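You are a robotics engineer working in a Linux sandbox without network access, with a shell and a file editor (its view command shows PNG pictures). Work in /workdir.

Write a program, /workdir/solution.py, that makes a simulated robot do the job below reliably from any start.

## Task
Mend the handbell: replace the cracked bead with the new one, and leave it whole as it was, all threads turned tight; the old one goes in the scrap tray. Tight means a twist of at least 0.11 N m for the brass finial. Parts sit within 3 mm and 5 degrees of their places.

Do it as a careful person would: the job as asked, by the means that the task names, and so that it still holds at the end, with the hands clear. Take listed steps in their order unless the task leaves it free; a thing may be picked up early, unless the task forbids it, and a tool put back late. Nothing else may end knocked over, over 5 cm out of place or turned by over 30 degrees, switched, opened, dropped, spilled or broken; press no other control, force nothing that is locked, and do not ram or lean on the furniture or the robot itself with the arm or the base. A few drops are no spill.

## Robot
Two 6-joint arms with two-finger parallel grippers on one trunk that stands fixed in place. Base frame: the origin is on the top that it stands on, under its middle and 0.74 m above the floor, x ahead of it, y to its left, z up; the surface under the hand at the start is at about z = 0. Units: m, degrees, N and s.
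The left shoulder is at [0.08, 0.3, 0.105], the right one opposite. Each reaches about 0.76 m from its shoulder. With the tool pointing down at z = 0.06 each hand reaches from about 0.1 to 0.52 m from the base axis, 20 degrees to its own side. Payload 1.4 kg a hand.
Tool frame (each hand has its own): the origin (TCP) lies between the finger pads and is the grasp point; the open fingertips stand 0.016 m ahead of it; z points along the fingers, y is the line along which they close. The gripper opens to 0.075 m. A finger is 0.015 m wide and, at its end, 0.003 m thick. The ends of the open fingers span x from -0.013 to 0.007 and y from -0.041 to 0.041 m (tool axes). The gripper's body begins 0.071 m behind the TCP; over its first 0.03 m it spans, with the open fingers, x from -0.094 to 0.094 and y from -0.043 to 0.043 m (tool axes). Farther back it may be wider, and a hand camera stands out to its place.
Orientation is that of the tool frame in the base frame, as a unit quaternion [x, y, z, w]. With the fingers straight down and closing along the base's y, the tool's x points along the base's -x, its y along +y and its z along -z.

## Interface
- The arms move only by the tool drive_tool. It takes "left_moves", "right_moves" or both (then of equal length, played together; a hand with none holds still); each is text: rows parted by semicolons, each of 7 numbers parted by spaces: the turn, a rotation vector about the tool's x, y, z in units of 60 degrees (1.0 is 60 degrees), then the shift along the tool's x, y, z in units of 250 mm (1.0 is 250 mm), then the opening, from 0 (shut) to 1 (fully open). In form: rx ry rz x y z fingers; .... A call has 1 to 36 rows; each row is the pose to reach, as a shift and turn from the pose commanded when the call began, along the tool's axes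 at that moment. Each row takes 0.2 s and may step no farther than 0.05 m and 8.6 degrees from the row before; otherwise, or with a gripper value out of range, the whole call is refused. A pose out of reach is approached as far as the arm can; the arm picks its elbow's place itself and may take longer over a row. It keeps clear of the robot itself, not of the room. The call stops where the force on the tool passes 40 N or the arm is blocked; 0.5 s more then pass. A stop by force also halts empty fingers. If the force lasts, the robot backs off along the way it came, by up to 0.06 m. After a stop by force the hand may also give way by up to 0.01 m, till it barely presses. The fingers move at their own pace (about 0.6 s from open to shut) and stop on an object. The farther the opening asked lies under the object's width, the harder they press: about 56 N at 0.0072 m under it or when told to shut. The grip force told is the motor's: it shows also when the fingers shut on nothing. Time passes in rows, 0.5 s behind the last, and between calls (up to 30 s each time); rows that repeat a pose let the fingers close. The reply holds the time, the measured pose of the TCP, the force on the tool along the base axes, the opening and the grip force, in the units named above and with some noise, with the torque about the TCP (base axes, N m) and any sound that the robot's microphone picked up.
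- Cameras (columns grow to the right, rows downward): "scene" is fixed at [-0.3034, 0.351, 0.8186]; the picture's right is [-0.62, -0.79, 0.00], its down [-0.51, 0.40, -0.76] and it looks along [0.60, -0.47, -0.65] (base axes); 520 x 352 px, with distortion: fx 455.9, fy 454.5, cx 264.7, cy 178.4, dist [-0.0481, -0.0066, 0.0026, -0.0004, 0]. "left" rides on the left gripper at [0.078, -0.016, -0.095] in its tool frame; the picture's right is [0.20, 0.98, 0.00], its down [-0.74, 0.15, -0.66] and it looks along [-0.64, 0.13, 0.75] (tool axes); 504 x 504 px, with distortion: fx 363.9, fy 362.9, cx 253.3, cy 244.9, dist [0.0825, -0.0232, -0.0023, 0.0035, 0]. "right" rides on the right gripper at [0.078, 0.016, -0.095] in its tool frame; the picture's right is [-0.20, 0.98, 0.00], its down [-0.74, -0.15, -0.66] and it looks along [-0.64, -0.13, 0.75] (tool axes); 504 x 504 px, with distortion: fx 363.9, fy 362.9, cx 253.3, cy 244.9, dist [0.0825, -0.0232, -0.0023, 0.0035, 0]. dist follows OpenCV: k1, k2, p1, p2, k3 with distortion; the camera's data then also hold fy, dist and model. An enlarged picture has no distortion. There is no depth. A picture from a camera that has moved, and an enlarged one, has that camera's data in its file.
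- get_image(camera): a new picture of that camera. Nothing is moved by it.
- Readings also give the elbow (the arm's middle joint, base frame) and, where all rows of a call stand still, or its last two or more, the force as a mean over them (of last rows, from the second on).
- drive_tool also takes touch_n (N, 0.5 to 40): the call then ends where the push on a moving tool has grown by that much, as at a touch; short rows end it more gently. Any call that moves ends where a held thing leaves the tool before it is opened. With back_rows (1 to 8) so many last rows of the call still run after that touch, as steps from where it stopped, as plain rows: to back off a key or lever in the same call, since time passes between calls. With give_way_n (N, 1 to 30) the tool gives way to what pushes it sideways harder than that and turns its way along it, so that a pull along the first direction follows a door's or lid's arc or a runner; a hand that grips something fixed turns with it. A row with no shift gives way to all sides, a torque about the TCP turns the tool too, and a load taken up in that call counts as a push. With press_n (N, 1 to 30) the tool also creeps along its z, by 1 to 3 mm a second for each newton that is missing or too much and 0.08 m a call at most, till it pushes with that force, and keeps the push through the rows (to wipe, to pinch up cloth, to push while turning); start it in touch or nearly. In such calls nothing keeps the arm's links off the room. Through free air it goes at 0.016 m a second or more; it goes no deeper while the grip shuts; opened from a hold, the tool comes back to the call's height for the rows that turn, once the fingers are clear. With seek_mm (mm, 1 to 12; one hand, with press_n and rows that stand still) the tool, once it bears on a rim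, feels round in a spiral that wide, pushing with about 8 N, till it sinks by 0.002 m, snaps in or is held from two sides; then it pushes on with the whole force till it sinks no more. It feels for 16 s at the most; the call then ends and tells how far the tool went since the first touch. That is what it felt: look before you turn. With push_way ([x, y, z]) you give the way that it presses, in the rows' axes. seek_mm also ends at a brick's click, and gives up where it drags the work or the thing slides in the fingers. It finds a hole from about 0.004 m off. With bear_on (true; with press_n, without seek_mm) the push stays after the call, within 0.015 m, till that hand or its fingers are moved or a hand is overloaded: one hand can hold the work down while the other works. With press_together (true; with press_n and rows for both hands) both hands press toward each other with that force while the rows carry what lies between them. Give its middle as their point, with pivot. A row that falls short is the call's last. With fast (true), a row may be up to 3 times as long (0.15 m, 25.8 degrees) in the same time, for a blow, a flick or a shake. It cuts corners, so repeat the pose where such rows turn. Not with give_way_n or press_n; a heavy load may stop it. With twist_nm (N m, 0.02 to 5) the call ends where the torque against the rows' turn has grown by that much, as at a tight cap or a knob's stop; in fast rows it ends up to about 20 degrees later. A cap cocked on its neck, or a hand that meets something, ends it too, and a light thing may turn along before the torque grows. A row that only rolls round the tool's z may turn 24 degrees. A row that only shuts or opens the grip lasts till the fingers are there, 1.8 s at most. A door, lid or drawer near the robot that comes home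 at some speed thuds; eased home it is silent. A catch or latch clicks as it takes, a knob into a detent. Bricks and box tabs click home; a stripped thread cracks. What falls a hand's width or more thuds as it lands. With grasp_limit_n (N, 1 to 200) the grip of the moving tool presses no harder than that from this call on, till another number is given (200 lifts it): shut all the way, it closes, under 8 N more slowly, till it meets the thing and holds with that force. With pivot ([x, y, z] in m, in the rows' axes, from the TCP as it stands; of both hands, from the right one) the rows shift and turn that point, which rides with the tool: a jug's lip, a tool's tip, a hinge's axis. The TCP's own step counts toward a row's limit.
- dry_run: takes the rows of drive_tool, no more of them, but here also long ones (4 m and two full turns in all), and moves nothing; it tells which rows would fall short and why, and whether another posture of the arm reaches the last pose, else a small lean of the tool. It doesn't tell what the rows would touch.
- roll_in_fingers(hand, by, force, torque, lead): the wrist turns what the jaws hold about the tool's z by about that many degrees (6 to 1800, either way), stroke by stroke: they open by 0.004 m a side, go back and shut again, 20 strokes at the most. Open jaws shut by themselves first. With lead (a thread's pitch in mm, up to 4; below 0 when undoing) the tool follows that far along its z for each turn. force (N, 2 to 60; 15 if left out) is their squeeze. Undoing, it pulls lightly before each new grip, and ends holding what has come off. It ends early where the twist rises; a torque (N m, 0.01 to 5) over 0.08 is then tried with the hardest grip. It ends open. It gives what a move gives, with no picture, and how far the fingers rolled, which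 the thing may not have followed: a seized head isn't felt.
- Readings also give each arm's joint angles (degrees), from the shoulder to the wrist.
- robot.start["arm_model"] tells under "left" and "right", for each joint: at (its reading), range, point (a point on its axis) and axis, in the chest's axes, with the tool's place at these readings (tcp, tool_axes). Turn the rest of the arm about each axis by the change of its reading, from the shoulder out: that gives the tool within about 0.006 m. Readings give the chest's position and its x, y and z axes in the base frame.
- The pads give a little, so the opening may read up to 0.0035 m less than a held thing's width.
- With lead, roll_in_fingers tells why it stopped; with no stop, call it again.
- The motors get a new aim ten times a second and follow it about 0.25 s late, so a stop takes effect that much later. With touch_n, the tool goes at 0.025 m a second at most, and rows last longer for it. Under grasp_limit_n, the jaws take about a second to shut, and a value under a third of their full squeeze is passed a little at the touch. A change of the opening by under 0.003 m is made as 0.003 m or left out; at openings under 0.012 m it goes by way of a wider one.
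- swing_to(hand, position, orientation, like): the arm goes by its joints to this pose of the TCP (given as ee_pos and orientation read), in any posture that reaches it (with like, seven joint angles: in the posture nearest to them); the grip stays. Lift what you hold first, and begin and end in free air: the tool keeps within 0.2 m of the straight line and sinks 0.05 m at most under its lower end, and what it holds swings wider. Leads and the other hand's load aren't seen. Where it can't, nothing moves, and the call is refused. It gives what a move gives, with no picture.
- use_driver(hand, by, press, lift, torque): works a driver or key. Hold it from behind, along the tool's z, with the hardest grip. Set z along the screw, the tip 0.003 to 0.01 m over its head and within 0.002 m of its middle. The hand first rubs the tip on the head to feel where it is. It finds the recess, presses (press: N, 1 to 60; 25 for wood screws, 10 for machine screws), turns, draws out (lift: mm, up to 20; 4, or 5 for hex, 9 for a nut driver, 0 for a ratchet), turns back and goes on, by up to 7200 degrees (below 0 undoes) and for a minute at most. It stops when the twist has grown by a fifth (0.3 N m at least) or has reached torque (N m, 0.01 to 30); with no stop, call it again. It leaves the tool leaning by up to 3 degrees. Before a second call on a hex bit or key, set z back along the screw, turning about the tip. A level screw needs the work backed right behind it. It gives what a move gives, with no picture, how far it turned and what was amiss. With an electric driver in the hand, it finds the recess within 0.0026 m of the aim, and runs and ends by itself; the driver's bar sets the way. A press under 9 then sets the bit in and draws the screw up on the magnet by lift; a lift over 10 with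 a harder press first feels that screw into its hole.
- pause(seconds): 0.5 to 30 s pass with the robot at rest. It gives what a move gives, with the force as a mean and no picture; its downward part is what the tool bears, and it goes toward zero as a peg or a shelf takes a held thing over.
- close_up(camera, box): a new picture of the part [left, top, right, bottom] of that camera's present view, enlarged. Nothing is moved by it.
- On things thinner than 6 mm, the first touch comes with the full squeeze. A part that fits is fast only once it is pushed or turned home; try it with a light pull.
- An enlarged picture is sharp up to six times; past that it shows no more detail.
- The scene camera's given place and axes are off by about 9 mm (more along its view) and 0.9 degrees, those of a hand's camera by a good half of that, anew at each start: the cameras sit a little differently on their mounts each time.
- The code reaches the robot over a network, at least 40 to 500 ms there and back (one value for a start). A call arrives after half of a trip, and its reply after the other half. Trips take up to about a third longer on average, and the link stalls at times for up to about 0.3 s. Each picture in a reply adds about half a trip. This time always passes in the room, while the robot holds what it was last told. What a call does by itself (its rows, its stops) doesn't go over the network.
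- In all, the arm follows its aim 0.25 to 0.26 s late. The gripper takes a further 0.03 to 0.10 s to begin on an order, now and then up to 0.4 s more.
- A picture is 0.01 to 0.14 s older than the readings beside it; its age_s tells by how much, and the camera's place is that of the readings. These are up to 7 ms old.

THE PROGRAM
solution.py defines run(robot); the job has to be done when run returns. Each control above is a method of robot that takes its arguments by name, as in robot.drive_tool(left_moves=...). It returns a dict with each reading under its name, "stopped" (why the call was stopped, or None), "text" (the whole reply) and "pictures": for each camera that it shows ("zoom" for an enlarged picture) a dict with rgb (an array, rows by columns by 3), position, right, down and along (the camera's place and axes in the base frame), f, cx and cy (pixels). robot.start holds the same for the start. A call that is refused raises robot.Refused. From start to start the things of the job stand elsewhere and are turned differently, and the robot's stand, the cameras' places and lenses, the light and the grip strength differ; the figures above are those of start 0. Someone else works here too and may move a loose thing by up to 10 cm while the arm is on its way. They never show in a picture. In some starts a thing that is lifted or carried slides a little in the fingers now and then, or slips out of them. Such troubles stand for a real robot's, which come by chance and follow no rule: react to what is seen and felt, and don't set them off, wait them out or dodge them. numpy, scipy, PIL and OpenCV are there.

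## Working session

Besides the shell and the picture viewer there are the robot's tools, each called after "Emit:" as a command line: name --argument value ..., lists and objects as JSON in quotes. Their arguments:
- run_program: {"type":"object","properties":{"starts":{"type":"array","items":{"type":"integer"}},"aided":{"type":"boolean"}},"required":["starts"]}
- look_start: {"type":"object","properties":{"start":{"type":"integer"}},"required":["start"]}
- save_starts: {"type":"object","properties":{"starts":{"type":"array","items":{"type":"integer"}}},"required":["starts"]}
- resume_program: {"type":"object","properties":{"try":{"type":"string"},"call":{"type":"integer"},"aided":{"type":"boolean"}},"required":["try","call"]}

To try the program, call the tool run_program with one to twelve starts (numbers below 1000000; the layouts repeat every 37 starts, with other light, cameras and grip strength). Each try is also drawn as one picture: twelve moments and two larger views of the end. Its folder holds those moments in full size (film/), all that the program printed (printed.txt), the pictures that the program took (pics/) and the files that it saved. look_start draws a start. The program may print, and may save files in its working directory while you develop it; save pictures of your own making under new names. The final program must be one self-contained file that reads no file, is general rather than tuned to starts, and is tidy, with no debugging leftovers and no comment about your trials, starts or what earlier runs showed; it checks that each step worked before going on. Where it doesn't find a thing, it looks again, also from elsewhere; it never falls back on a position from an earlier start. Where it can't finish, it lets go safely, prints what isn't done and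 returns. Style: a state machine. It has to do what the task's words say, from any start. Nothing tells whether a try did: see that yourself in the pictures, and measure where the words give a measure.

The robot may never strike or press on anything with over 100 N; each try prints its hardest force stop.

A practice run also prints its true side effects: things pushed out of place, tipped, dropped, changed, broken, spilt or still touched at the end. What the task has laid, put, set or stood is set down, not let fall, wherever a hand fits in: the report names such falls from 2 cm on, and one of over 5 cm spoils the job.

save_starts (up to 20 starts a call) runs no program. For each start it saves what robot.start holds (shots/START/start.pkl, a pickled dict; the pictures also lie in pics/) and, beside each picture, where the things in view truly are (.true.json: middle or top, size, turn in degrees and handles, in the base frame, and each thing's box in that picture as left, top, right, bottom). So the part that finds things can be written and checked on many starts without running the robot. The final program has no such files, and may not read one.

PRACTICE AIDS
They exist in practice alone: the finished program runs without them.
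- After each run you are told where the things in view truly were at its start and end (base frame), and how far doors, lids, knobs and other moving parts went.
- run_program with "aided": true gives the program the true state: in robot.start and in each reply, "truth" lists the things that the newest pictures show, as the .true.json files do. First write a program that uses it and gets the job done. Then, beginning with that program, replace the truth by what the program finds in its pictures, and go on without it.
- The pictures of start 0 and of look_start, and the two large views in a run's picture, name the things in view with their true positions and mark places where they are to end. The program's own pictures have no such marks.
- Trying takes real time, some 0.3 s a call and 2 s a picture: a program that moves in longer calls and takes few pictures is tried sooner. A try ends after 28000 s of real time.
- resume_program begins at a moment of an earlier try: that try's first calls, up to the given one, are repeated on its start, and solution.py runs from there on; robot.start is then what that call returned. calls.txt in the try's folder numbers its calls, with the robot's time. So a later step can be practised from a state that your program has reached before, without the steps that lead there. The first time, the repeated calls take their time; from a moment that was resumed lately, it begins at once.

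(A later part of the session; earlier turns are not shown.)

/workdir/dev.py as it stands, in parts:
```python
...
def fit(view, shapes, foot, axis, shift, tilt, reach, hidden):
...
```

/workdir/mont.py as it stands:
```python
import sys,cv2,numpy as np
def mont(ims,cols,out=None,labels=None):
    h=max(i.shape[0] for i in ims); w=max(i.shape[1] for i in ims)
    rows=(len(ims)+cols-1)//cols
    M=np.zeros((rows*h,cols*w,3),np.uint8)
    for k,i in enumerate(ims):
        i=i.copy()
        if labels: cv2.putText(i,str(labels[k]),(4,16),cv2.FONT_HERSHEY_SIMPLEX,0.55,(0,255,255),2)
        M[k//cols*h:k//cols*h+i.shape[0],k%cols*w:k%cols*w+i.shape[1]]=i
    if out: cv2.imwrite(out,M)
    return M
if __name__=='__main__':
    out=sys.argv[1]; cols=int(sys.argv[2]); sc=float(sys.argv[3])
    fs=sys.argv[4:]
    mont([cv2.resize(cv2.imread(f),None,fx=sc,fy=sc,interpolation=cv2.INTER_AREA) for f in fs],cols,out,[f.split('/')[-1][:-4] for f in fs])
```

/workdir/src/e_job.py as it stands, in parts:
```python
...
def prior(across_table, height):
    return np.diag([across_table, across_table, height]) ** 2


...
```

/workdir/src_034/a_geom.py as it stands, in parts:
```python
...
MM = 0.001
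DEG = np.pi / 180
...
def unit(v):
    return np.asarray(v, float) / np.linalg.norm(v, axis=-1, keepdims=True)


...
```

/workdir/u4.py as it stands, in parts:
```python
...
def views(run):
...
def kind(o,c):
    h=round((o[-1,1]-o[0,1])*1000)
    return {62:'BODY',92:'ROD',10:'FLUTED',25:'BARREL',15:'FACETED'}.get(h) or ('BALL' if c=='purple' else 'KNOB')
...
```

```bash
cd /workdir && cat lg.sh; grep -n "^==\|^!!" runs/039_start27/log.txt | head -70; ./lg.sh 039_start27 520 600 "dry"
```

```text
#!/bin/bash
# lg.sh run from to [pattern to drop]
awk -v a=$2 -v b=$3 'match($0,/#[0-9]+/){n=substr($0,RSTART+1,RLENGTH-1)+0} n>=a&&n<=b' /workdir/runs/$1/log.txt | sed -E "s/ +\{\"[a-z]+ joints allow.*//; s/, \"[a-z]+ joints allow.*//; s/ +/ /g" | grep -vE "${4:-ZZZ}" | cut -c1-${W:-170}
1:== #0 retract t=0 held=None stack=6
6:== #6 find_bell t=10 held=None stack=6
10:== #13 calibrate t=17 held=None stack=6
22:== #38 survey t=50 held=None stack=6
28:== #50 unscrew t=68 held=None stack=6
315:== #253 park t=441 held=finial stack=5
324:== #264 take_off t=452 held=None stack=5
337:== #275 park t=465 held=upper silver bead stack=4
346:== #286 take_off t=476 held=None stack=4
358:== #296 park t=487 held=orange bead stack=3
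367:== #307 take_off t=498 held=None stack=3
380:== #318 park t=512 held=green bead stack=2
389:== #329 take_off t=522 held=None stack=2
401:== #339 park t=534 held=lower silver bead stack=1
410:== #350 take_off t=545 held=None stack=1
424:== #362 scrap t=559 held=cracked bead stack=0
433:== #379 fetch t=582 held=None stack=0
440:!! trouble the new bead is not where it was
441:== #386 recover t=588 held=None stack=0
442:== #386 fetch t=588 held=None stack=0
470:== #412 thread t=599 held=new bead stack=0
484:== #426 fetch t=617 held=None stack=1
496:== #436 thread t=629 held=lower silver bead stack=1
516:== #454 fetch t=650 held=None stack=2
534:== #468 thread t=664 held=green bead stack=2
547:== #481 fetch t=678 held=None stack=3
558:== #490 thread t=689 held=orange bead stack=3
581:== #511 fetch t=712 held=None stack=4
600:== #526 thread t=727 held=upper silver bead stack=4
654:!! trouble the upper silver bead does not go on the rod
655:== #571 recover t=773 held=upper silver bead stack=4
657:== #573 thread t=774 held=upper silver bead stack=4
658:== #574 park t=774 held=upper silver bead stack=4
667:!! trouble the upper silver bead is not where it was
668:== #586 recover t=785 held=None stack=4
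670:== #588 fetch t=786 held=None stack=4
752:!! trouble the upper silver bead is not where it was
753:== #684 recover t=825 held=None stack=4
754:== #684 fetch t=825 held=None stack=4
784:!! trouble the upper silver bead is not where it was
785:== #728 recover t=855 held=None stack=4
786:== #728 fetch t=855 held=None stack=4
840:!! trouble the upper silver bead is not where it was
841:== #811 recover t=906 held=None stack=4
842:== #811 fetch t=906 held=None stack=4
901:!! trouble the upper silver bead is not where it was
902:== #895 recover t=955 held=None stack=4
903:== #895 fetch t=955 held=None stack=4
934:!! trouble the upper silver bead is nowhere to be seen
935:== #971 recover t=1034 held=None stack=4
936:== #971 fetch t=1034 held=None stack=4
1024:!! trouble the upper silver bead is not where it was
1025:== #1076 recover t=1078 held=None stack=4
1026:== #1076 fetch t=1078 held=None stack=4
1040:!! trouble the upper silver bead is not where it was
 #520 fit silverx1 d[ 0.4 1.2 -0.6] axis[0. 0.] n131 share 0.98
 part upper silver bead [231.6 -56. -0.6] err[-2.4 -6. -0.6] tilt 0 yaw -120.0
 #521 drive r 2 p[223.7 -51.4 23.1] w34.0 F[-2.7 -3.7 0.1] Tz0.02 
 #522 fit silverx1 d[-0.1 -0.5 -0.7] axis[0. 0.] n132 share 0.97
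 part upper silver bead [231.5 -56.5 -0.7] err[-2.5 -6.5 -0.7] tilt 0 yaw -120.0
 #523 drive r 2 p[223.2 -51.8 22.3] w34.0 F[1.6 1.7 2.1] Tz0.04 
 #524 drive r 3 {'grasp_limit_n': 25} p[223.1 -51.7 22.3] w18.9 F[3.5 2.6 2.1] Tz0.03 
 #525 drive r 4 p[221.9 -50.3 58. ] w18.9 F[ 0. -0.8 -3.9] Tz0.03 
 #526 fit silverx1 d[-0.2 0.3 -0.3] axis[0.1 0.3] n97 share 0.97
 held upper silver bead [ 1.4 0.3 19.8] [-20.1 0.3 -53.7] err[-1.6 -6. -0.4] tilt 0 yaw -120.0
== #526 thread t=727 held=upper silver bead stack=4
 #529 drive r 12 p[ 94.7 -133.5 190.1] w18.9 F[ 0.3 0.6 -3. ] Tz0.07 
 #530 fit silverx1 d[ 0. 0.1 -0.1] axis[0. 0.2] n96 share 0.97
 held upper silver bead [ 1.3 0.4 19.9] [-20.3 0.3 -53.6] err[ 0.6 -4.4 2.8] tilt 0 yaw -100.0
 #531 fit orangex6 d[-0. 0. 0.2] axis[0.1 0. ] n210 share 0.91
 bell [ 105.8 -135.6 0.2] err[ 1.8 -1.6 0.2] tilt 0 yaw -99.0 finial z 0.012 yaw -115.0
 #532 drive r 3 p[ 96.5 -136.2 179.2] w18.9 F[-1.2 3. 3.7] Tz0.00 
 #533 drive r 2 p[ 96.3 -136. 179.2] w18.9 F[-1.4 -0.5 -0.5] Tz-0.04 
 #534 drive r 2 p[ 96.4 -135.1 178.4] w18.9 F[-2.3 -1.8 -4.3] Tz-0.03 
 #535 drive r 5 p[ 96.7 -132.6 169.2] w18.9 F[-0.7 0.6 3.4] Tz0.02 
 #536 drive r 3 p[ 98. -126.6 159.7] w18.7 F[1. 2.9 5.4] Tz0.06 
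 #537 fit orangex6 d[-0.9 -1.9 0.3] axis[ 0.2 -0. ] n185 share 0.77
 #538 drive r 5 p[ 98.5 -135.3 185.2] w18.7 F[-1.7 -1.5 -4.4] Tz-0.06 
 #539 fit silverx1 d[-0.1 0.1 0.5] axis[-0.5 0.1] n76 share 0.76
 held upper silver bead [ 1.1 0.5 19.5] [-20.3 0.5 -53.6] err[ 1.3 -4.3 2.3] tilt 77 yaw -69.0
 #540 fit orangex6 d[ 0.5 -0.3 -0. ] axis[ 0. -0.1] n212 share 0.92
 bell [ 106.3 -135.8 -0. ] err[ 2.3 -0.8 -0. ] tilt 0 yaw -99.0 finial z 0.012 yaw -115.0
 #541 drive r 3 p[ 97.8 -138.7 179.6] w18.7 F[-0.5 -0.7 7.6] Tz-0.08 
 #542 drive r 2 p[ 97.6 -138. 178.4] w18.7 F[-1. -0.9 11.4] Tz-0.05 
 #543 drive r 5 p[ 99.3 -131.3 169.8] w18.9 F[ 1.7 -0.2 2.9] Tz0.06 
 #544 drive r 3 p[ 101.2 -128.9 157.7] w18.9 F[-2. -0.2 5.2] Tz-0.06 
 #545 fit orangex6 d[-2.3 -2. -0.1] axis[0.2 0. ] n224 share 0.91
 #546 drive r 5 p[ 97.5 -139.1 185.2] w18.9 F[-1.2 -2.1 -4.6] Tz0.08 
 #547 fit silverx1 d[0.4 0.3 3.7] axis[-0.1 0. ] n51 share 0.54
 held upper silver bead [-0.6 0.2 16.2] [-20. 0.5 -53.7] err[ 0.5 -3.8 2. ] tilt 124 yaw 45.0
 #548 fit orangex6 d[-1.4 -1. 0.1] axis[ 0. -0.1] n229 share 0.97
 bell [ 104.9 -136.8 0.1] err[ 1.9 -0.8 0.1] tilt 0 yaw -99.0 finial z 0.012 yaw -115.0
 #549 drive r 3 p[ 96.6 -137.2 175.6] w18.9 F[ 2.4 -0.2 7. ] Tz0.07 
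 #550 drive r 2 p[ 96.7 -136.5 175.3] w18.9 F[1.8 0.1 6.5] Tz0.09 
 #551 drive r 2 p[ 97.1 -134.4 173.9] w18.9 F[ 2.1 -1. 7.1] Tz0.04 
 #552 drive r 5 p[ 98.8 -128.9 164.7] w18.9 F[1.2 2.3 2.4] Tz0.04 
 #553 drive r 3 p[ 98.9 -126.6 153.2] w18.9 F[-0.2 0.2 2. ] Tz0.04 
 #554 fit orangex6 d[-1.2 -0.7 -0.1] axis[ 0.2 -0.4] n221 share 0.89
 #555 drive r 5 p[ 95.8 -132.9 181.1] w18.9 F[-0.9 -0.3 -3.9] Tz0.02 
 #556 fit silverx1 d[-0.4 0.2 -0.1] axis[-0.3 0.2] n45 share 0.47
 held upper silver bead [-0.6 0.6 16.3] [-20.2 0.7 -53.6] err[ 0.5 -2.3 -0.3] tilt 170 yaw 58.0
 #557 fit orangex6 d[-0.3 -0.9 -0.1] axis[ 0.1 -0.1] n219 share 0.96
 bell [ 104.7 -137.7 -0.1] err[ 1.7 -1.7 -0.1] tilt 0 yaw -99.0 finial z 0.012 yaw -115.0
 #558 drive r 3 p[ 94.2 -142.4 173.3] w18.9 F[-1.1 2.3 3.3] Tz-0.03 
 #559 drive r 2 p[ 94.2 -143.2 174.3] w18.9 F[ 1.5 -0.5 -0.9] Tz0.06 
 #560 drive r 2 p[ 96.2 -142. 174. ] w18.9 F[-2.5 -2. -4.2] Tz0.07 
 #561 drive r 5 p[ 95.1 -143.3 165.7] w18.9 F[ 2.2 -2.1 8.8] Tz0.03 
 #562 drive r 3 p[ 94.7 -144.9 154.2] w18.9 F[ 0.7 -2.1 11.5] Tz0.03 
 #563 fit orangex6 d[-1. -1.4 0.1] axis[0.3 0.3] n220 share 0.86
 #564 drive r 5 p[ 94. -141.3 181.2] w18.9 F[ 0.5 -2.2 -4.4] Tz-0.01 
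 #565 fit silverx1 d[-0.3 0.2 0.2] axis[-0. -0.4] n61 share 0.62
 held upper silver bead [-0.8 1. 16.2] [-20.2 0.5 -53.6] err[ 0.3 -0.5 -0.8] tilt 94 yaw 3.0
 #566 fit orangex6 d[0.5 1.8 0.2] axis[0. 0.] n244 share 0.97
 bell [ 105.2 -135.9 0.2] err[ 2.2 -0.9 0.2] tilt 0 yaw -99.0 finial z 0.012 yaw -115.0
 #567 drive r 3 p[ 98.8 -132.3 173.7] w18.9 F[-0.5 -0.7 2.6] Tz-0.02 
 #568 drive r 5 p[ 98.9 -129.7 166. ] w18.9 F[0.3 2.2 3.4] Tz0.04 
 #569 drive r 3 p[ 98.5 -128.3 155.2] w19.0 F[ 1.3 -0.3 8.9] Tz0.05 
 #570 fit orangex6 d[-1.2 -1.8 0.1] axis[0.1 0.2] n225 share 0.93
 #571 drive r 5 p[ 97.8 -131.7 182.4] w18.9 F[ 0.1 -2.7 -4.3] Tz0.02 
!! trouble the upper silver bead does not go on the rod
== #571 recover t=773 held=upper silver bead stack=4
 #573 drive r 3 p[ 97.8 -131.4 196.1] w18.9 F[-0.3 -1.8 -4.1] Tz0.02 
== #573 thread t=774 held=upper silver bead stack=4
== #574 park t=774 held=upper silver bead stack=4
 #578 drive r 12 p[226.7 -55.5 55.5] w18.9 F[ 0. -0.5 3.1] Tz0.04 
 #579 fit silverx1 d[ 0.3 -0.3 -0. ] axis[ 0.2 -0.2] n59 share 0.61
 held upper silver bead [-0.7 0.7 16.2] [-20.2 0.4 -53.6] err[ 1.2 -4.4 -5.7] tilt 103 yaw 0.0
 #581 drive r 4 p[225.2 -53.5 23. ] w18.9 F[1.2 0.6 2.3] Tz0.05 
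 #582 drive r 4 p[226.9 -53.5 19.3] w18.9 F[-1.2 -1.2 7.6] Tz0.02 
 #584 drive r 9 p[227.1 -53.2 52.8] w33.8 F[-0.3 0.3 -3.6] Tz-0.01 
 #585 fit silverx1 d[ 0.7 0.4 -0.1] axis[ 0. -0.] n57 share 0.43
 #586 fit silverx1 d[-4. -2. -0.1] axis[0. 0.] n30 share 0.29
!! trouble the upper silver bead is not where it was
== #586 recover t=785 held=None stack=4
 #588 drive r 2 p[227. -52.4 58.7] w33.8 F[ 0.5 -0.6 -3.7] Tz0.01 
== #588 fetch t=786 held=None stack=4
 #590 drive r 20 p[ 317.6 -439.6 229.9] w33.8 F[-1.3 0.5 -2.8] Tz0.04 
 #593 drive r 13 p[ 194.9 -199.1 223.5] w33.8 F[-1.7 -0.9 -4.8] Tz0.05 
 #596 drive r 4 p[ 223.5 -190.8 225.4] w33.8 F[-0.7 -0.7 -3.7] Tz0.05 
 #599 drive r 6 p[ 170.8 -128.1 227.3] w33.8 F[-1.1 -1.3 -3.6] Tz-0.01 
```

View /workdir/runs/039_start27/film.png

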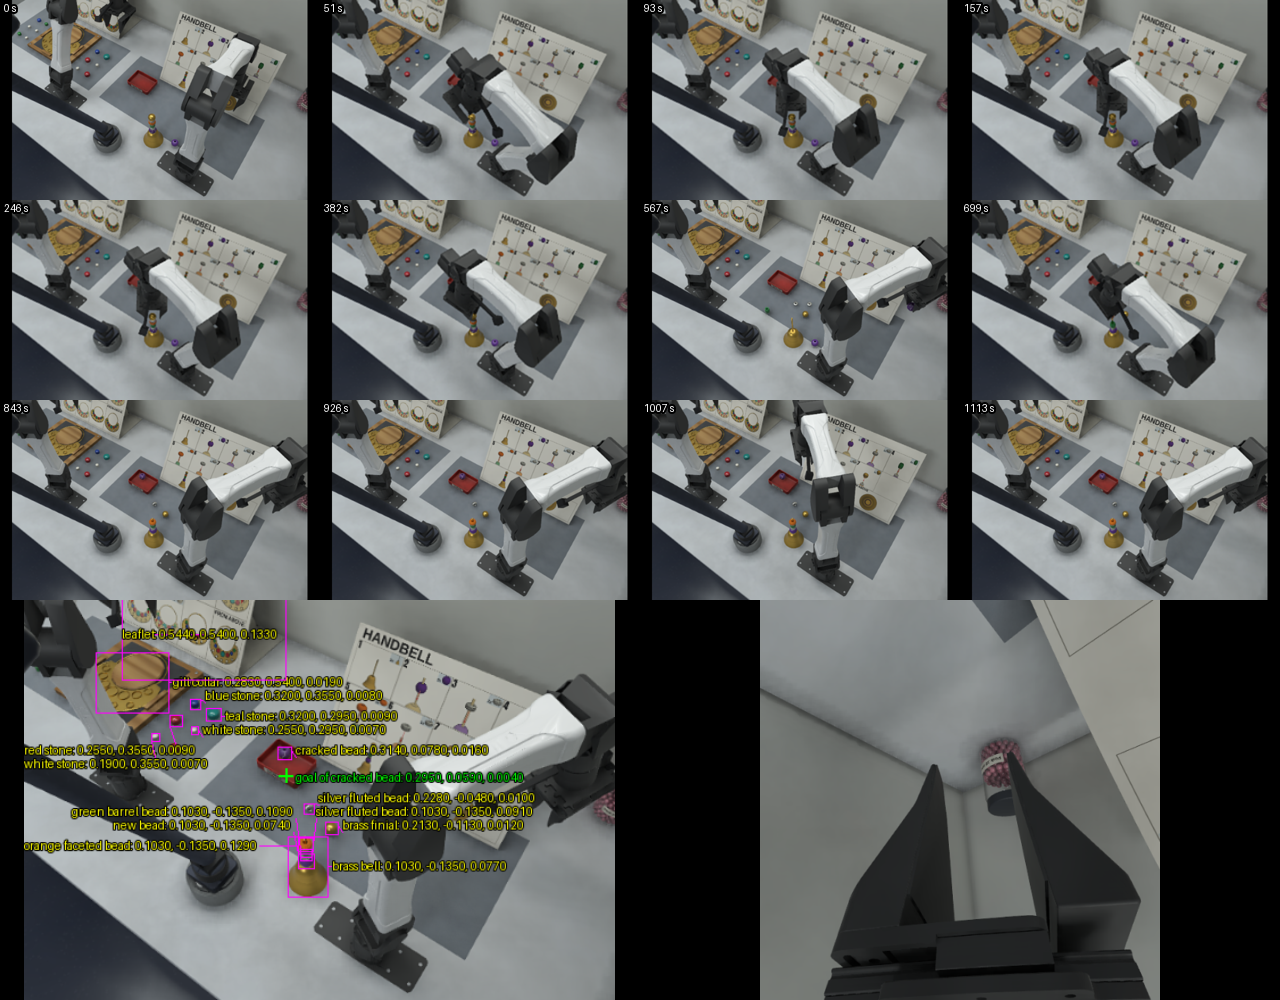

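```bash
cd /workdir && W=230 ./lg.sh 039_start27 6 52; grep -n "held \|bell \[" runs/039_start27/log.txt | sed -E 's/ +/ /g' | tail -42 | head -30 | cut -c1-150
```

```text
 #6 drive r 8 p[ 315. -450.1 235.4] w75.0 F[-3.9 2.6 -4.7] Tz0.02 
== #6 find_bell t=10 held=None stack=6
 #8 drive r 3 p[ 314.4 -447.8 234.9] w75.0 F[ 3.6 -3.4 4.1] Tz0.06 
 #11 drive r 21 p[ 106.4 -152.6 233.2] w75.0 F[-0.3 2.4 2.6] Tz0.03 
 #13 fit goldx8 d[-6.3 13.1 -8.1] axis[ 4.1 -0.3] n104 share 0.97
== #13 calibrate t=17 held=None stack=6
 #16 drive r 7 p[ 89.8 -149.5 210.2] w75.0 F[1. 1. 2.2] Tz0.03 
 #17 fit goldx8 d[-2. -1.5 2.2] axis[ 0.1 -0.2] n254 share 0.97
 #21 drive r 31 p[ 191.7 -192.8 109.7] w75.0 F[0.1 0. 2.4] Tz-0.05 
 #22 fit goldx8 d[-5.2 -3.3 -1.5] axis[0.7 0.5] n301 share 0.88
 #26 drive r 35 p[ 71. -161.5 169.9] w75.0 F[-1.5 0.9 2.4] Tz0.04 
 #27 fit goldx8 d[1.9 0.3 2.4] axis[-0.4 -0.3] n275 share 0.95
 #31 drive r 33 p[ -10. -144.7 109.4] w75.0 F[-0.1 1.3 2.5] Tz0.05 
 #32 fit goldx8 d[-2. 2.4 2. ] axis[-0.3 -1.2] n294 share 0.83
 #36 drive r 14 p[ 92.4 -148.6 201. ] w75.0 F[-1.4 -2.1 -3.6] Tz-0.04 
 #37 fit goldx8 d[ 0.3 -0.5 0.2] axis[0. 0.] n249 share 0.97
 errors [ 0.2 0.2 -1.1 0.3 2.4 -3.1 0.1 0.2 1.1] [ 5.9 -1.1 -5.8] [ 1. 0. -0.] 6 4 [ 104.9 -134.7 0. ] err[ 1.9 -1.7 0. ] tilt 0 yaw -97.0 finial z 0.158 yaw -97.0
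== #38 survey t=50 held=None stack=6
 #40 drive r 20 p[ 319. -440.6 229.1] w75.0 F[-5. 2.7 -4.5] Tz0.06 
 #43 drive r 3 p[ 318.7 -439.2 229.7] w75.0 F[ 2.9 -1.3 4. ] Tz0.03 
 #46 drive r 20 p[244.9 -10.7 231.3] w75.0 F[-3.6 -4.5 -4.8] Tz-0.06 
 #49 drive r 20 p[ 319.8 -438.6 231. ] w75.0 F[-4.6 1.6 -4.6] Tz0.06 
 tray [309.5 71.2 0. ] [290. 60. 12.] bead [ 142.4 -212.7 0. ] [ 131. -212. 12.]
== #50 unscrew t=68 held=None stack=6
 #51 dry ['row 1 (row 1: joint 4 at its end (1 is at the shoulder); short by 0.154 m and 17.0 degrees; another posture of']
 #52 dry ['row 1 (row 1: joint 4 at its end (1 is at the shoulder); short by 0.132 m and 18.0 degrees; another posture of']
355: bell [ 103.3 -141. 0.1] err[ 0.3 -1. 0.1] tilt 0 yaw -100.0 finial z 0.012 yaw -115.0
361: held orange bead [ 3.7 0. 17.8] [-19.6 0.1 -53.8] err[-0.2 -5.2 -2.6] tilt 1 yaw -142.0
370: bell [ 103.8 -140.3 0.3] err[ 0.8 -1.3 0.3] tilt 0 yaw -100.0 finial z 0.012 yaw -115.0
373: bell [ 103.4 -141.6 0.3] err[ 0.4 -2.6 0.3] tilt 0 yaw -100.0 finial z 0.012 yaw -115.0
376: bell [ 102.7 -140.8 0.4] err[-0.3 -1.8 0.4] tilt 0 yaw -100.0 finial z 0.012 yaw -115.0
383: held green bead [ 5.4 0.3 18.5] [-19.5 -0.2 -53.9] err[ 0.2 -2.5 -3.1] tilt 1 yaw -98.0
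392: bell [ 105.1 -139. 0.3] err[ 2.1 -1. 0.3] tilt 0 yaw -100.0 finial z 0.012 yaw -115.0
395: bell [ 103.3 -140.7 0.8] err[ 0.3 -2.7 0.8] tilt 0 yaw -100.0 finial z 0.012 yaw -115.0
398: bell [ 102.8 -139.7 0.7] err[-0.2 -1.7 0.7] tilt 0 yaw -100.0 finial z 0.012 yaw -115.0
404: held lower silver bead [ 1.3 0.1 16.9] [-20.1 0.2 -53.6] err[ 0.6 -6.3 -2.7] tilt 1 yaw -131.0
414: bell [ 107. -136.8 0.1] err[ 4. -1.8 0.1] tilt 0 yaw -100.0 finial z 0.012 yaw -115.0
417: bell [ 104.2 -138.9 1. ] err[ 1.2 -3.9 1. ] tilt 0 yaw -100.0 finial z 0.012 yaw -115.0
420: bell [ 104.2 -137.9 1.2] err[ 1.2 -2.9 1.2] tilt 0 yaw -100.0 finial z 0.012 yaw -115.0
429: held cracked bead [ 4.8 0.2 20.8] [-29.5 0.1 -49.1] err[ 3.1 -4.4 -3.9] tilt 10 yaw -92.0
469: held new bead [ 2.7 0.2 22.2] [ -9.9 0.1 -56.4] err[ 0.5 -2.9 0.7] tilt 0 yaw -126.0
473: held new bead [ 2.9 0.3 21.9] [-10.1 0.1 -56.4] err[ 1. -1.8 1.3] tilt 0 yaw -72.0
475: bell [ 104.9 -134. 0.1] err[ 1.9 -1. 0.1] tilt 0 yaw -99.0 finial z 0.012 yaw -115.0
495: held lower silver bead [ 2. 0.4 18.4] [-20.1 0. -53.6] err[-2.4 -6.8 -0.7] tilt 0 yaw -131.0
499: held lower silver bead [ 1.8 0.5 18.5] [-20.3 0.1 -53.6] err[ 0.7 -5. 3.6] tilt 0 yaw -100.0
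501: bell [ 105.2 -134.4 0.3] err[ 2.2 -1.4 0.3] tilt 0 yaw -99.0 finial z 0.012 yaw -115.0
506: held lower silver bead [ 2.1 0.6 18.9] [-20.5 0.2 -53.5] err[-0.5 -4.8 1.4] tilt 49 yaw -90.0
508: bell [ 104.6 -134.5 0.2] err[ 1.6 -1.5 0.2] tilt 0 yaw -99.0 finial z 0.012 yaw -115.0
533: held green bead [ 3.7 0.2 18.3] [-19.1 0.4 -54. ] err[ 0.5 -3.4 -0.4] tilt 0 yaw -96.0
537: held green bead [ 3.3 0.2 18.8] [-19. 0.5 -54.1] err[ 0.9 -3.3 2. ] tilt 1 yaw -66.0
539: bell [ 105.1 -135.6 0.2] err[ 2.1 -1.6 0.2] tilt 0 yaw -99.0 finial z 0.012 yaw -115.0
557: held orange bead [ 1.8 0.1 17. ] [-20.1 0.6 -53.7] err[-2.3 -6.4 0. ] tilt 0 yaw -142.0
561: held orange bead [ 1.8 0.3 17.6] [-21.2 0.5 -53.2] err[ 1.2 -4.9 2.4] tilt 0 yaw -100.0
563: bell [ 105.7 -135.9 0.1] err[ 1.7 -1.9 0.1] tilt 0 yaw -99.0 finial z 0.012 yaw -115.0
570: held orange bead [ 2.3 0.7 18.4] [-21.5 0.8 -53.1] err[ 1.2 -3.7 0.8] tilt 35 yaw -95.0
572: bell [ 105.9 -135.6 0.1] err[ 1.9 -1.6 0.1] tilt 0 yaw -99.0 finial z 0.012 yaw -115.0
```

```bash
cd /workdir && cd runs/039_start27 && python ../../mont.py /workdir/v/m.png 3 0.8 fit_0530.jpg fit_0531.jpg fit_0537.jpg fit_0539.jpg fit_0547.jpg fit_0585.jpg
```

```text
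(no output)
```

View /workdir/v/m.png

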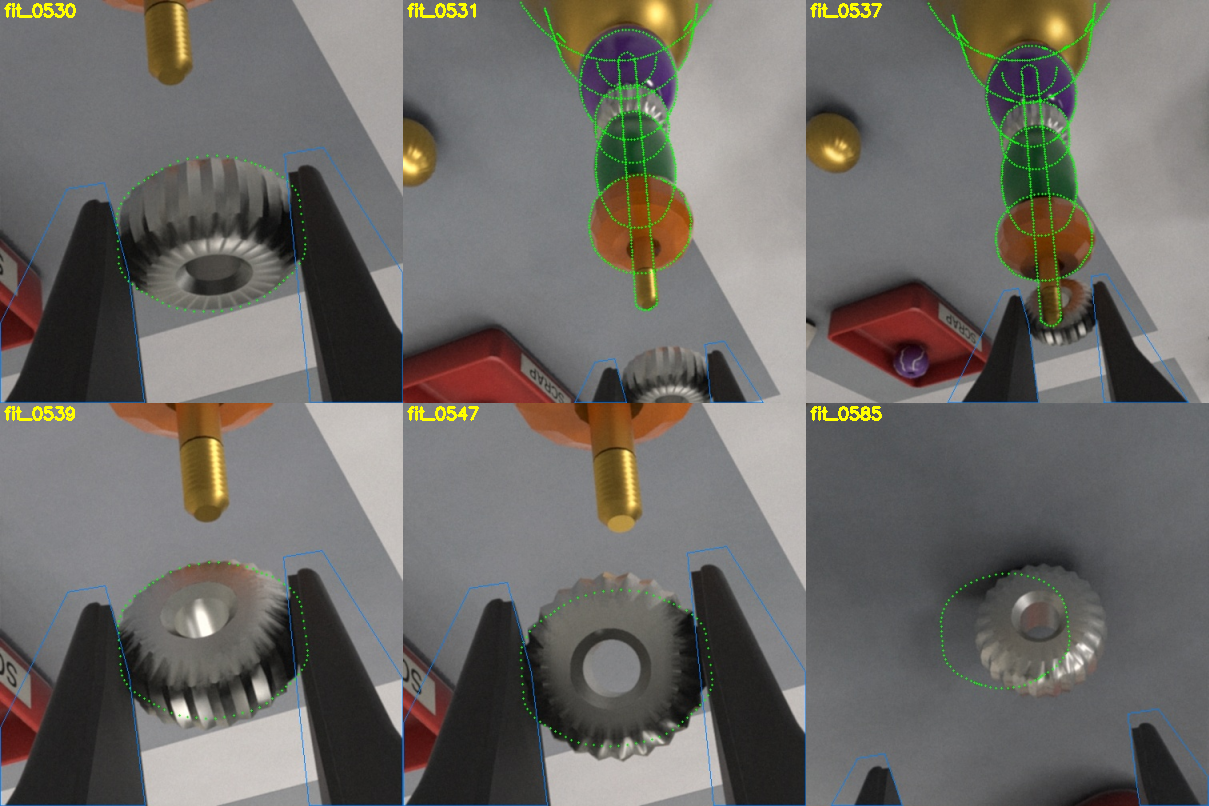

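```bash
cd /workdir && cat lib.py u4.py ed.py; ls runs | tail -12
```

```text
import glob
exec(''.join(open(f).read() for f in sorted(glob.glob('/workdir/src/*.py'))))
import lib, pickle, sys, types, os
from lib import *
from u2 import load
def views(run):
    F=pickle.load(open(f'{run}/fits.pkl','rb'))
    if F and 'mask' not in F[0]:
        F=load(run)
        for f in F: f['hidden']=finger_mask(f['view'],types.SimpleNamespace(pose=f['pose'],width=f['w']))
        return F
    for f in F:
        im=cv2.imread(f"{run}/raw_{f['n']:04d}.png")[...,::-1]/0.85-1
        v=View(dict(rgb=im,f=f['f'],cx=f['centre'][0],cy=f['centre'][1],position=f['pos'],right=f['R'][:,0],down=f['R'][:,1],along=f['R'][:,2]),np.ones(3))
        v.joints=f['joints']; f['view']=v; f['hidden']=cv2.imdecode(f['mask'],0)
    return F
def load_job(path):
    class U(pickle.Unpickler):
        def persistent_load(s,i): return None if i=='robot' else getattr(lib,i)
    return U(open(path,'rb')).load()
def kind(o,c):
    h=round((o[-1,1]-o[0,1])*1000)
    return {62:'BODY',92:'ROD',10:'FLUTED',25:'BARREL',15:'FACETED'}.get(h) or ('BALL' if c=='purple' else 'KNOB')
if __name__=='__main__':
  PR={k:getattr(lib,k).copy() for k in 'BODY ROD BALL FLUTED BARREL FACETED KNOB'.split()}
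  sets=[]
  for runs,ck in [(['026_start3','024_start3'],'024_start3/ck_0300_fetch.pkl'),(['027_start1','024_start1'],'024_start1/ck_0257_fetch.pkl')]:
    arm=load_job('runs/'+ck).arm; V=[]
    for r in runs:
        for f in views('runs/'+r):
            if not f['ok']: continue
            if r[:3]=='024':
                if f['state']=='calibrate': f['stand']='first'
                elif f['state']=='take_off' and len(f['shapes'])>1: f['stand']='s%d'%len(f['shapes'])
                else: continue
            f['kinds']=[(kind(o,c),0.0 if kind(o,c)=='ROD' else o[0,1],c) for o,c in f['shapes']]
            f['cam']=(f['R'].T@(f['foot']-f['pos']),f['R'].T@f['axis']); V.append(f)
    sets.append((arm,V,{}))
  idx={}
  for k,o in PR.items():
    for i in range(1,len(o)-1):
        m=len(o)-1-i if k in('BALL','FLUTED','BARREL','FACETED') else i
        idx[k,i]=idx.setdefault((k,min(i,m)),len(set(idx.values())))
  NP=len(set(idx.values()))+1
  for it in range(5):
    rows=[]; col=NP; stats={}
    for arm,V,places in sets:
        e0=col; col+=15; sc={}
        rows.append(({e0+i:np.eye(15)[i]/ERROR_RANGE for i in range(15)},-(arm.errors-USUAL_ERRORS)/ERROR_RANGE)); arm.col=e0; arm.sc=sc
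        if arm.fingertips and 'free' not in sys.argv:
            m=arm.fingertip_misses(arm.errors); rows.append(({e0+i:(arm.fingertip_misses(arm.errors+1e-6*np.eye(15)[i])-m)/1e-6 for i in range(15)},-m))
        for f in V:
            v=arm.place(f['view']); shapes=[(PR[k]+[0,z],c) for k,z,c in f['kinds']]
            foot,axis=v.pos+v.R@f['cam'][0],v.R@f['cam'][1]; f['col']=None
            if it==0:
                s=fit(v,shapes,foot,UP,prior(0.01,0.002),0.7*DEG,3*MM,f['hidden'])
                if s is None or s.share<0.5: f['bad']=1; continue
                foot,axis=s.foot,s.axis; f['cam']=(v.R.T@(foot-v.pos),v.R.T@axis)
            if f.get('bad'): continue
            if norm(flat(foot)-places.setdefault(f['stand'],flat(foot)))>0.012: f['stand']+='x'; places.setdefault(f['stand'],flat(foot))
            P,N,off,cl,outer=find_edges(v,shapes,foot,axis,0.5*MM,f['hidden'],False)
            P,N,off,outer=P[cl],N[cl],off[cl],outer[cl]; u=v.pixel(P); lean=across(axis); d=lambda m:((v.pixel(P+1e-5*m)-u)*N).sum(1)/1e-5
            scale=v.f/np.linalg.norm(P-v.pos,axis=1); fine=np.maximum(0.5,0.2*MM*scale); w=np.sqrt(0.1)/fine/(1+(off/fine/(1.5+3*(it<2)))**2)
            z=(P-foot)@axis; rad=P-foot-z[:,None]*axis; r=np.linalg.norm(rad,axis=1); dr=d(unit(rad))
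            blk={col+i:d(np.eye(3)[i]+0*P)*w for i in range(3)}; blk.update({col+3+i:d(np.cross(np.cross(axis,lean[:,i]),P-foot))*w for i in range(2)})
            for j in range(len(P)):
                if not outer[j]: blk.setdefault(NP-1,np.zeros(len(P)))[j]=dr[j]*w[j]; continue
                best=None
                for k,z0,c in f['kinds']:
                    o=PR[k][1:-1]+[0,z0]; a,e=o[:-1],np.diff(o,axis=0); t=np.clip(((np.array([r[j],z[j]])-a)*e).sum(1)/(e*e).sum(1),0,1); dd=np.linalg.norm(a+t[:,None]*e-[r[j],z[j]],axis=1); i=dd.argmin()
                    if best is None or dd[i]<best[0]: best=(dd[i],k,i+1,t[i])
                _,k,i,t=best; stats.setdefault(k,[]).append(off[j]/scale[j]*1000)
                for ii,tt in((i,1-t),(i+1,t)): blk.setdefault(idx[k,ii],np.zeros(len(P)))[j]+=tt*dr[j]*w[j]
            rows.append((blk,off*w))
            if f['stand'] not in sc: sc[f['stand']]=col+5; extra=2
            else: extra=0
            W=np.linalg.inv(np.linalg.cholesky(spread(v.pos,foot,0.6*MM,0.15*DEG)))
            _,R,points,hinges=arm.chain.forward(v.joints+arm.offsets(v.joints)); bj=np.c_[np.cross(hinges,foot-points),np.cross(hinges,axis)[:,:2]]
            J=np.zeros((15,5)); J[:6],J[6:9]=bj,bj[1:4]*arm.chain.weight_torques(v.joints)[1:4,None]; J[9:12,:3],J[12:]=R.T,np.c_[np.cross(R.T,foot-v.pos),np.cross(R.T,axis)[:,:2]]
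            blk={e0+i:W@J[i] for i in range(15)}; blk.update({col+i:W[:,i] for i in range(5)}); blk.update({sc[f['stand']]+i:-W[:,i] for i in range(2)})
            res=np.r_[foot-places[f['stand']],axis[:2]]; f['res']=res; rows.append((blk,-W@res)); f['col']=col; f['now']=(foot,axis,lean); col+=5+extra
    H=np.zeros((col,col)); g=np.zeros(col)
    for blk,b in rows:
        c=list(blk); A=np.array([blk[i] for i in c]).T; H[np.ix_(c,c)]+=A.T@A; g[c]+=A.T@b
    H[np.arange(NP),np.arange(NP)]+=(0.5*MM)**-2
    x=np.linalg.solve(H,g)
    for (k,i),c in idx.items(): PR[k][i,0]+=x[c]
    lib.HOLE+=x[NP-1]
    for arm,V,places in sets:
        for f in V:
            if f['col'] is None: continue
            v=f['view']; foot,axis,lean=f['now']; c=f['col']; f['cam']=(v.R.T@(foot+x[c:c+3]-v.pos),v.R.T@unit(axis+lean@x[c+3:c+5]))
        arm.errors=arm.errors+x[arm.col:arm.col+15]
        for s,c in arm.sc.items(): places[s]=places[s]+flat(x[c:c+2])
    print(it,{k:'%.2f±%.2f'%(np.median(v),1.48*np.median(np.abs(v))) for k,v in stats.items()})
  np.set_printoptions(precision=2,suppress=True,linewidth=200)
  for k,o in PR.items(): print(k,[tuple(float(round(x*1000,2)) for x in p) for p in o[1:-1]])
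  print('HOLE',lib.HOLE)
  for arm,V,places in sets:
    res=np.array([f['res'] for f in V if f['col'] is not None]); print(len(res),len(V),'rms',res.std(0)*[1000,1000,1000,57,57],'errors',arm.errors[:9]/DEG,arm.errors[9:12]*1000,arm.errors[12:]/DEG,'first',places['first'],'tipmiss',arm.fingertip_misses(arm.errors)*0.15)
def sub(path, old, new):
    s=open(path).read(); assert s.count(old)==1,(path,old,s.count(old)); open(path,'w').write(s.replace(old,new))
def between(path, a, b, new):
    s=open(path).read(); i=s.index(a); k=s.index(b,i); open(path,'w').write(s[:i]+new+s[k:])
G,V,A,R,J=('/workdir/src/'+n+'.py' for n in ('a_geom','b_vision','c_arm','d_room','e_job'))
032_start3
033_start3
034_start3
035_start11
035_start36
036_start11
037_start11
038_start11
039_start0
039_start10
039_start27
039_start31
```

```bash
cd /workdir && cat > u13.py <<'E'
from u4 import *
for run in sys.argv[1:]:
    out={}
    for f in views('runs/'+run):
        if not f['ok'] or len(f['shapes'])>1 or f['state'] not in('park','fetch','thread'): continue
        v=f['view']; o,c=f['shapes'][0]; k=kind(o,c)
        foot,axis,shift,tilt,reach=f['args']
        held=shift[0,0]<1e-6
        if f['state']=='thread' and shift[0,0]<3e-7: continue
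        s=fit(v,f['shapes'],f['foot'],f['axis'],prior(0.01,0.01),1.5*DEG,1.5*MM,f['hidden'])
        if s is None or s.share<0.7: continue
        ray=unit(f['foot']-v.pos); d=(s.foot-f['foot'])@ray; sg=np.sqrt(ray@s.covariance[:3,:3]@ray)
        out.setdefault(k,[]).append(f"{f['state'][0]}{'H' if held else 't'}{d*1000:+.1f}")
        out.setdefault(k+'s',[]).append(sg*1000)
    print(run)
    for k in out:
        if k[-1]!='s': print('  ',k,'sig %.1f'%np.median(out[k+'s']),' '.join(out[k][:26]))
E
python u13.py 035_start11 035_start36 039_start10 039_start27 039_start31
```

```text
035_start11
   KNOB sig 1.4 pH-2.1 pt-0.9 ft-0.1 ft-0.5 fH-0.3 tH-0.2
   FLUTED sig 2.0 pH-1.5 pt-2.6 pH-0.8 pt-2.8 ft-1.6 ft-2.1 ft-1.8 ft-1.6 fH-1.4 tH-1.4 ft-2.1 ft-1.4 ft-1.7 ft-1.6 fH-2.1 tH-1.8
   FACETED sig 1.9 pH-0.9 pt-2.2 ft+0.9 ft+10.4 ft+10.4 ft+10.6 fH+8.7 tH+1.1
   BARREL sig 1.2 pH+0.2 pt-1.9 ft-1.9 ft-0.9 ft-1.3 ft-1.3 fH-0.9 tH-0.6
   BALL sig 1.1 ft-2.0 ft+0.0 ft+0.1 ft+0.3 fH+0.5 tH-0.0
035_start36
   KNOB sig 1.2 pH-1.3 pt-1.5 ft-0.6 ft-0.9 fH-0.1 tH-0.1
   FLUTED sig 1.7 pH-0.9 pt-3.1 pH-0.5 pt-3.4 ft-3.6 ft-2.3 ft-1.7 ft-2.1 fH-1.7 tH-1.8 ft-1.6 ft-1.6 ft-1.7 ft-1.5 fH-0.8 tH-0.6
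   FACETED sig 1.5 pH-0.2 pt-0.7 ft-1.3 ft+8.2 ft+8.3 ft+8.3 fH+6.9 tH+0.5
   BARREL sig 1.0 pH-0.1 pt-3.0 ft-2.2 fH-0.8 tH-0.6
   BALL sig 1.0 fH-0.8 pH-0.8 pt-4.8 ft-2.6 ft+0.8 fH+0.0 tH-0.6
039_start10
   KNOB sig 1.2 pH-0.8 pt-0.8 ft-0.4 ft-1.0 ft-1.0 ft-0.9 fH-0.5 tH-0.4
   FLUTED sig 1.8 pH-1.0 pt-2.0 pH-0.4 pt-0.7 ft-0.1 ft-0.1 ft-0.4 ft-0.3 fH-1.0 tH-0.8 ft-1.1 ft-1.2 ft-0.9 ft-0.9 fH-0.7 tH-0.7 tH-0.4
   FACETED sig 1.6 pH+7.8 pt+2.7 ft+4.2 ft+4.2 ft+4.3 ft+5.6 fH+6.7 tH+6.8
   BARREL sig 1.1 pH+0.2 pt-2.0 ft-2.0 ft-1.8 ft-1.7 ft-1.3 fH-0.9 tH-0.7
   BALL sig 1.1 ft-1.3 ft+6.1 fH-0.4 tH+5.0
039_start27
   KNOB sig 1.4 pH-0.9 pt+2.1
   FLUTED sig 2.0 pH-2.0 pt+2.8 pH-0.5 pt+2.4 ft+3.6 ft+3.0 fH+2.7 tH+2.3 ft+3.8 ft+3.6 ft+2.6 ft+2.9 fH+1.9 tH+1.7 tH-2.7 tH+4.9
   FACETED sig 1.6 pH+3.0 pt+0.2 ft+0.7 fH+3.1 tH+2.4
   BARREL sig 1.2 pH-0.2 pt+0.8 ft+1.7 ft+2.5 ft+2.0 ft+2.6 fH+2.3 tH+1.6
   BALL sig 1.2 ft-0.5 ft-0.4 ft-0.5 fH+4.0 tH-0.7
039_start31
   KNOB sig 1.2 pH-0.0 pt-1.1
   FLUTED sig 1.7 pH-0.7 pt-3.0
   FACETED sig 1.5 pH+7.5 pt+4.6
   BARREL sig 1.2 pH+6.5 pt-0.7
```

```bash
cd /workdir && sed -n 385,412p src/e_job.py; W=200 ./lg.sh 039_start0 48 70; grep -n "tray" runs/039_start*/log.txt | cut -c1-150
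```

```text
            if clearance(plain, hull(0.045), columns, 0).min() < ROOM_ENOUGH or not arm.can_follow(plain):
                continue
            for yaw in (0, -40, 40, -80, 80):
                poses = [self.carrying(spot + height * UP, facing(arm, spot, yaw * DEG)) for height in (HOVER, 0)]
                if clearance(poses, hull(0.04), columns, 0).min() > ROOM_ENOUGH and arm.can_follow(poses):
                    yield spot, poses[0][1]

    def grasps(self, part):
        """Attitudes in which the hand can take a part off the table, the best first."""
        arm, options = self.arm, []
        columns, spheres = self.columns(part), hull(part.width + PLAY)
        tangent = np.cross(unit(flat(part.place) - arm.base), UP)
        for lean in (0, -15, 15, -30):
            for yaw in range(-90, 91, 15):
                for pitch in np.arange(0, 51, 10) * DEG:
                    R = turn(lean * DEG * tangent) @ facing(arm, part.place, yaw * DEG, pitch)
                    poses = [part.grasp(part.place + height * UP, R) for height in (HOVER, 0)]
                    options.append((abs(yaw) / 90 + abs(pitch - part.pitch) / (8 * DEG) + abs(lean) / 5, poses))
        rated = []
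        for cost, poses in options:
            gap = clearance(poses, spheres, columns, part.place[0]).min()
            if gap > MM and off_table(poses[-1], spheres):
                rated.append((cost + max(ROOM_ENOUGH - gap, 0) / (2 * MM), poses))
        for _, poses in sorted(rated, key=lambda option: option[0]):
            if arm.can_follow(poses):
                yield poses[0][1]

    def threading_attitude(self):
 #51 drive r 13 p[225. -94.5 198.9] w75.1 F[3.3 3.7 3.7] Tz-0.03 
 #52 fit goldx8 d[ 1.1 0.7 -0. ] axis[ 0.1 -0. ] n240 share 0.93
 errors [-0.2 0.4 -1.8 -1.1 1. -1.3 -0. 0.2 0.1] [-4.3 -1.1 0.1] [-0.4 1.2 0.1] 9 4 [246.4 -78.3 0. ] err[10.4 -1.3 0. ] tilt 0 yaw -141.0 finial z 0.158 yaw -141.0
== #53 survey t=66 held=None stack=6
 #55 drive r 17 p[ 305.1 -436.4 221.1] w75.1 F[ 0.7 -0.3 2.3] Tz0.09 
 #58 drive r 3 p[ 307.6 -436.5 222.3] w75.1 F[-4.3 1.9 -5.3] Tz0.02 
 #61 drive r 19 p[273.3 -44.2 223.8] w75.1 F[-4.2 -4.1 -5.9] Tz-0.09 
 #64 drive r 19 p[ 309.3 -438.1 223.2] w75.1 F[-0.1 0.2 0.4] Tz0.03 
!! trouble the right arm finds no free way
== #65 recover t=87 held=None stack=6
== #65 survey t=87 held=None stack=6
 #67 drive r 3 p[ 308.8 -438.6 222.4] w75.1 F[ 0.6 0.9 -0.9] Tz0.08 
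 #70 drive r 3 p[ 309. -438.1 222.6] w75.1 F[ 2.4 -2.2 2.7] Tz0.07 
runs/039_start10/log.txt:35:   tray [356.7  55.7   0. ] [370.  52.  12.] bead [ 275.4 -153.7    0. ] [ 288. -153.   12.]
runs/039_start27/log.txt:27:   tray [309.5  71.2   0. ] [290.  60.  12.] bead [ 142.4 -212.7    0. ] [ 131. -212.   12.]
runs/039_start31/log.txt:36:   tray [139.  47.   0.] [135.  36.  12.] bead [247.  -25.2   0. ] [243. -25.  12.]
```

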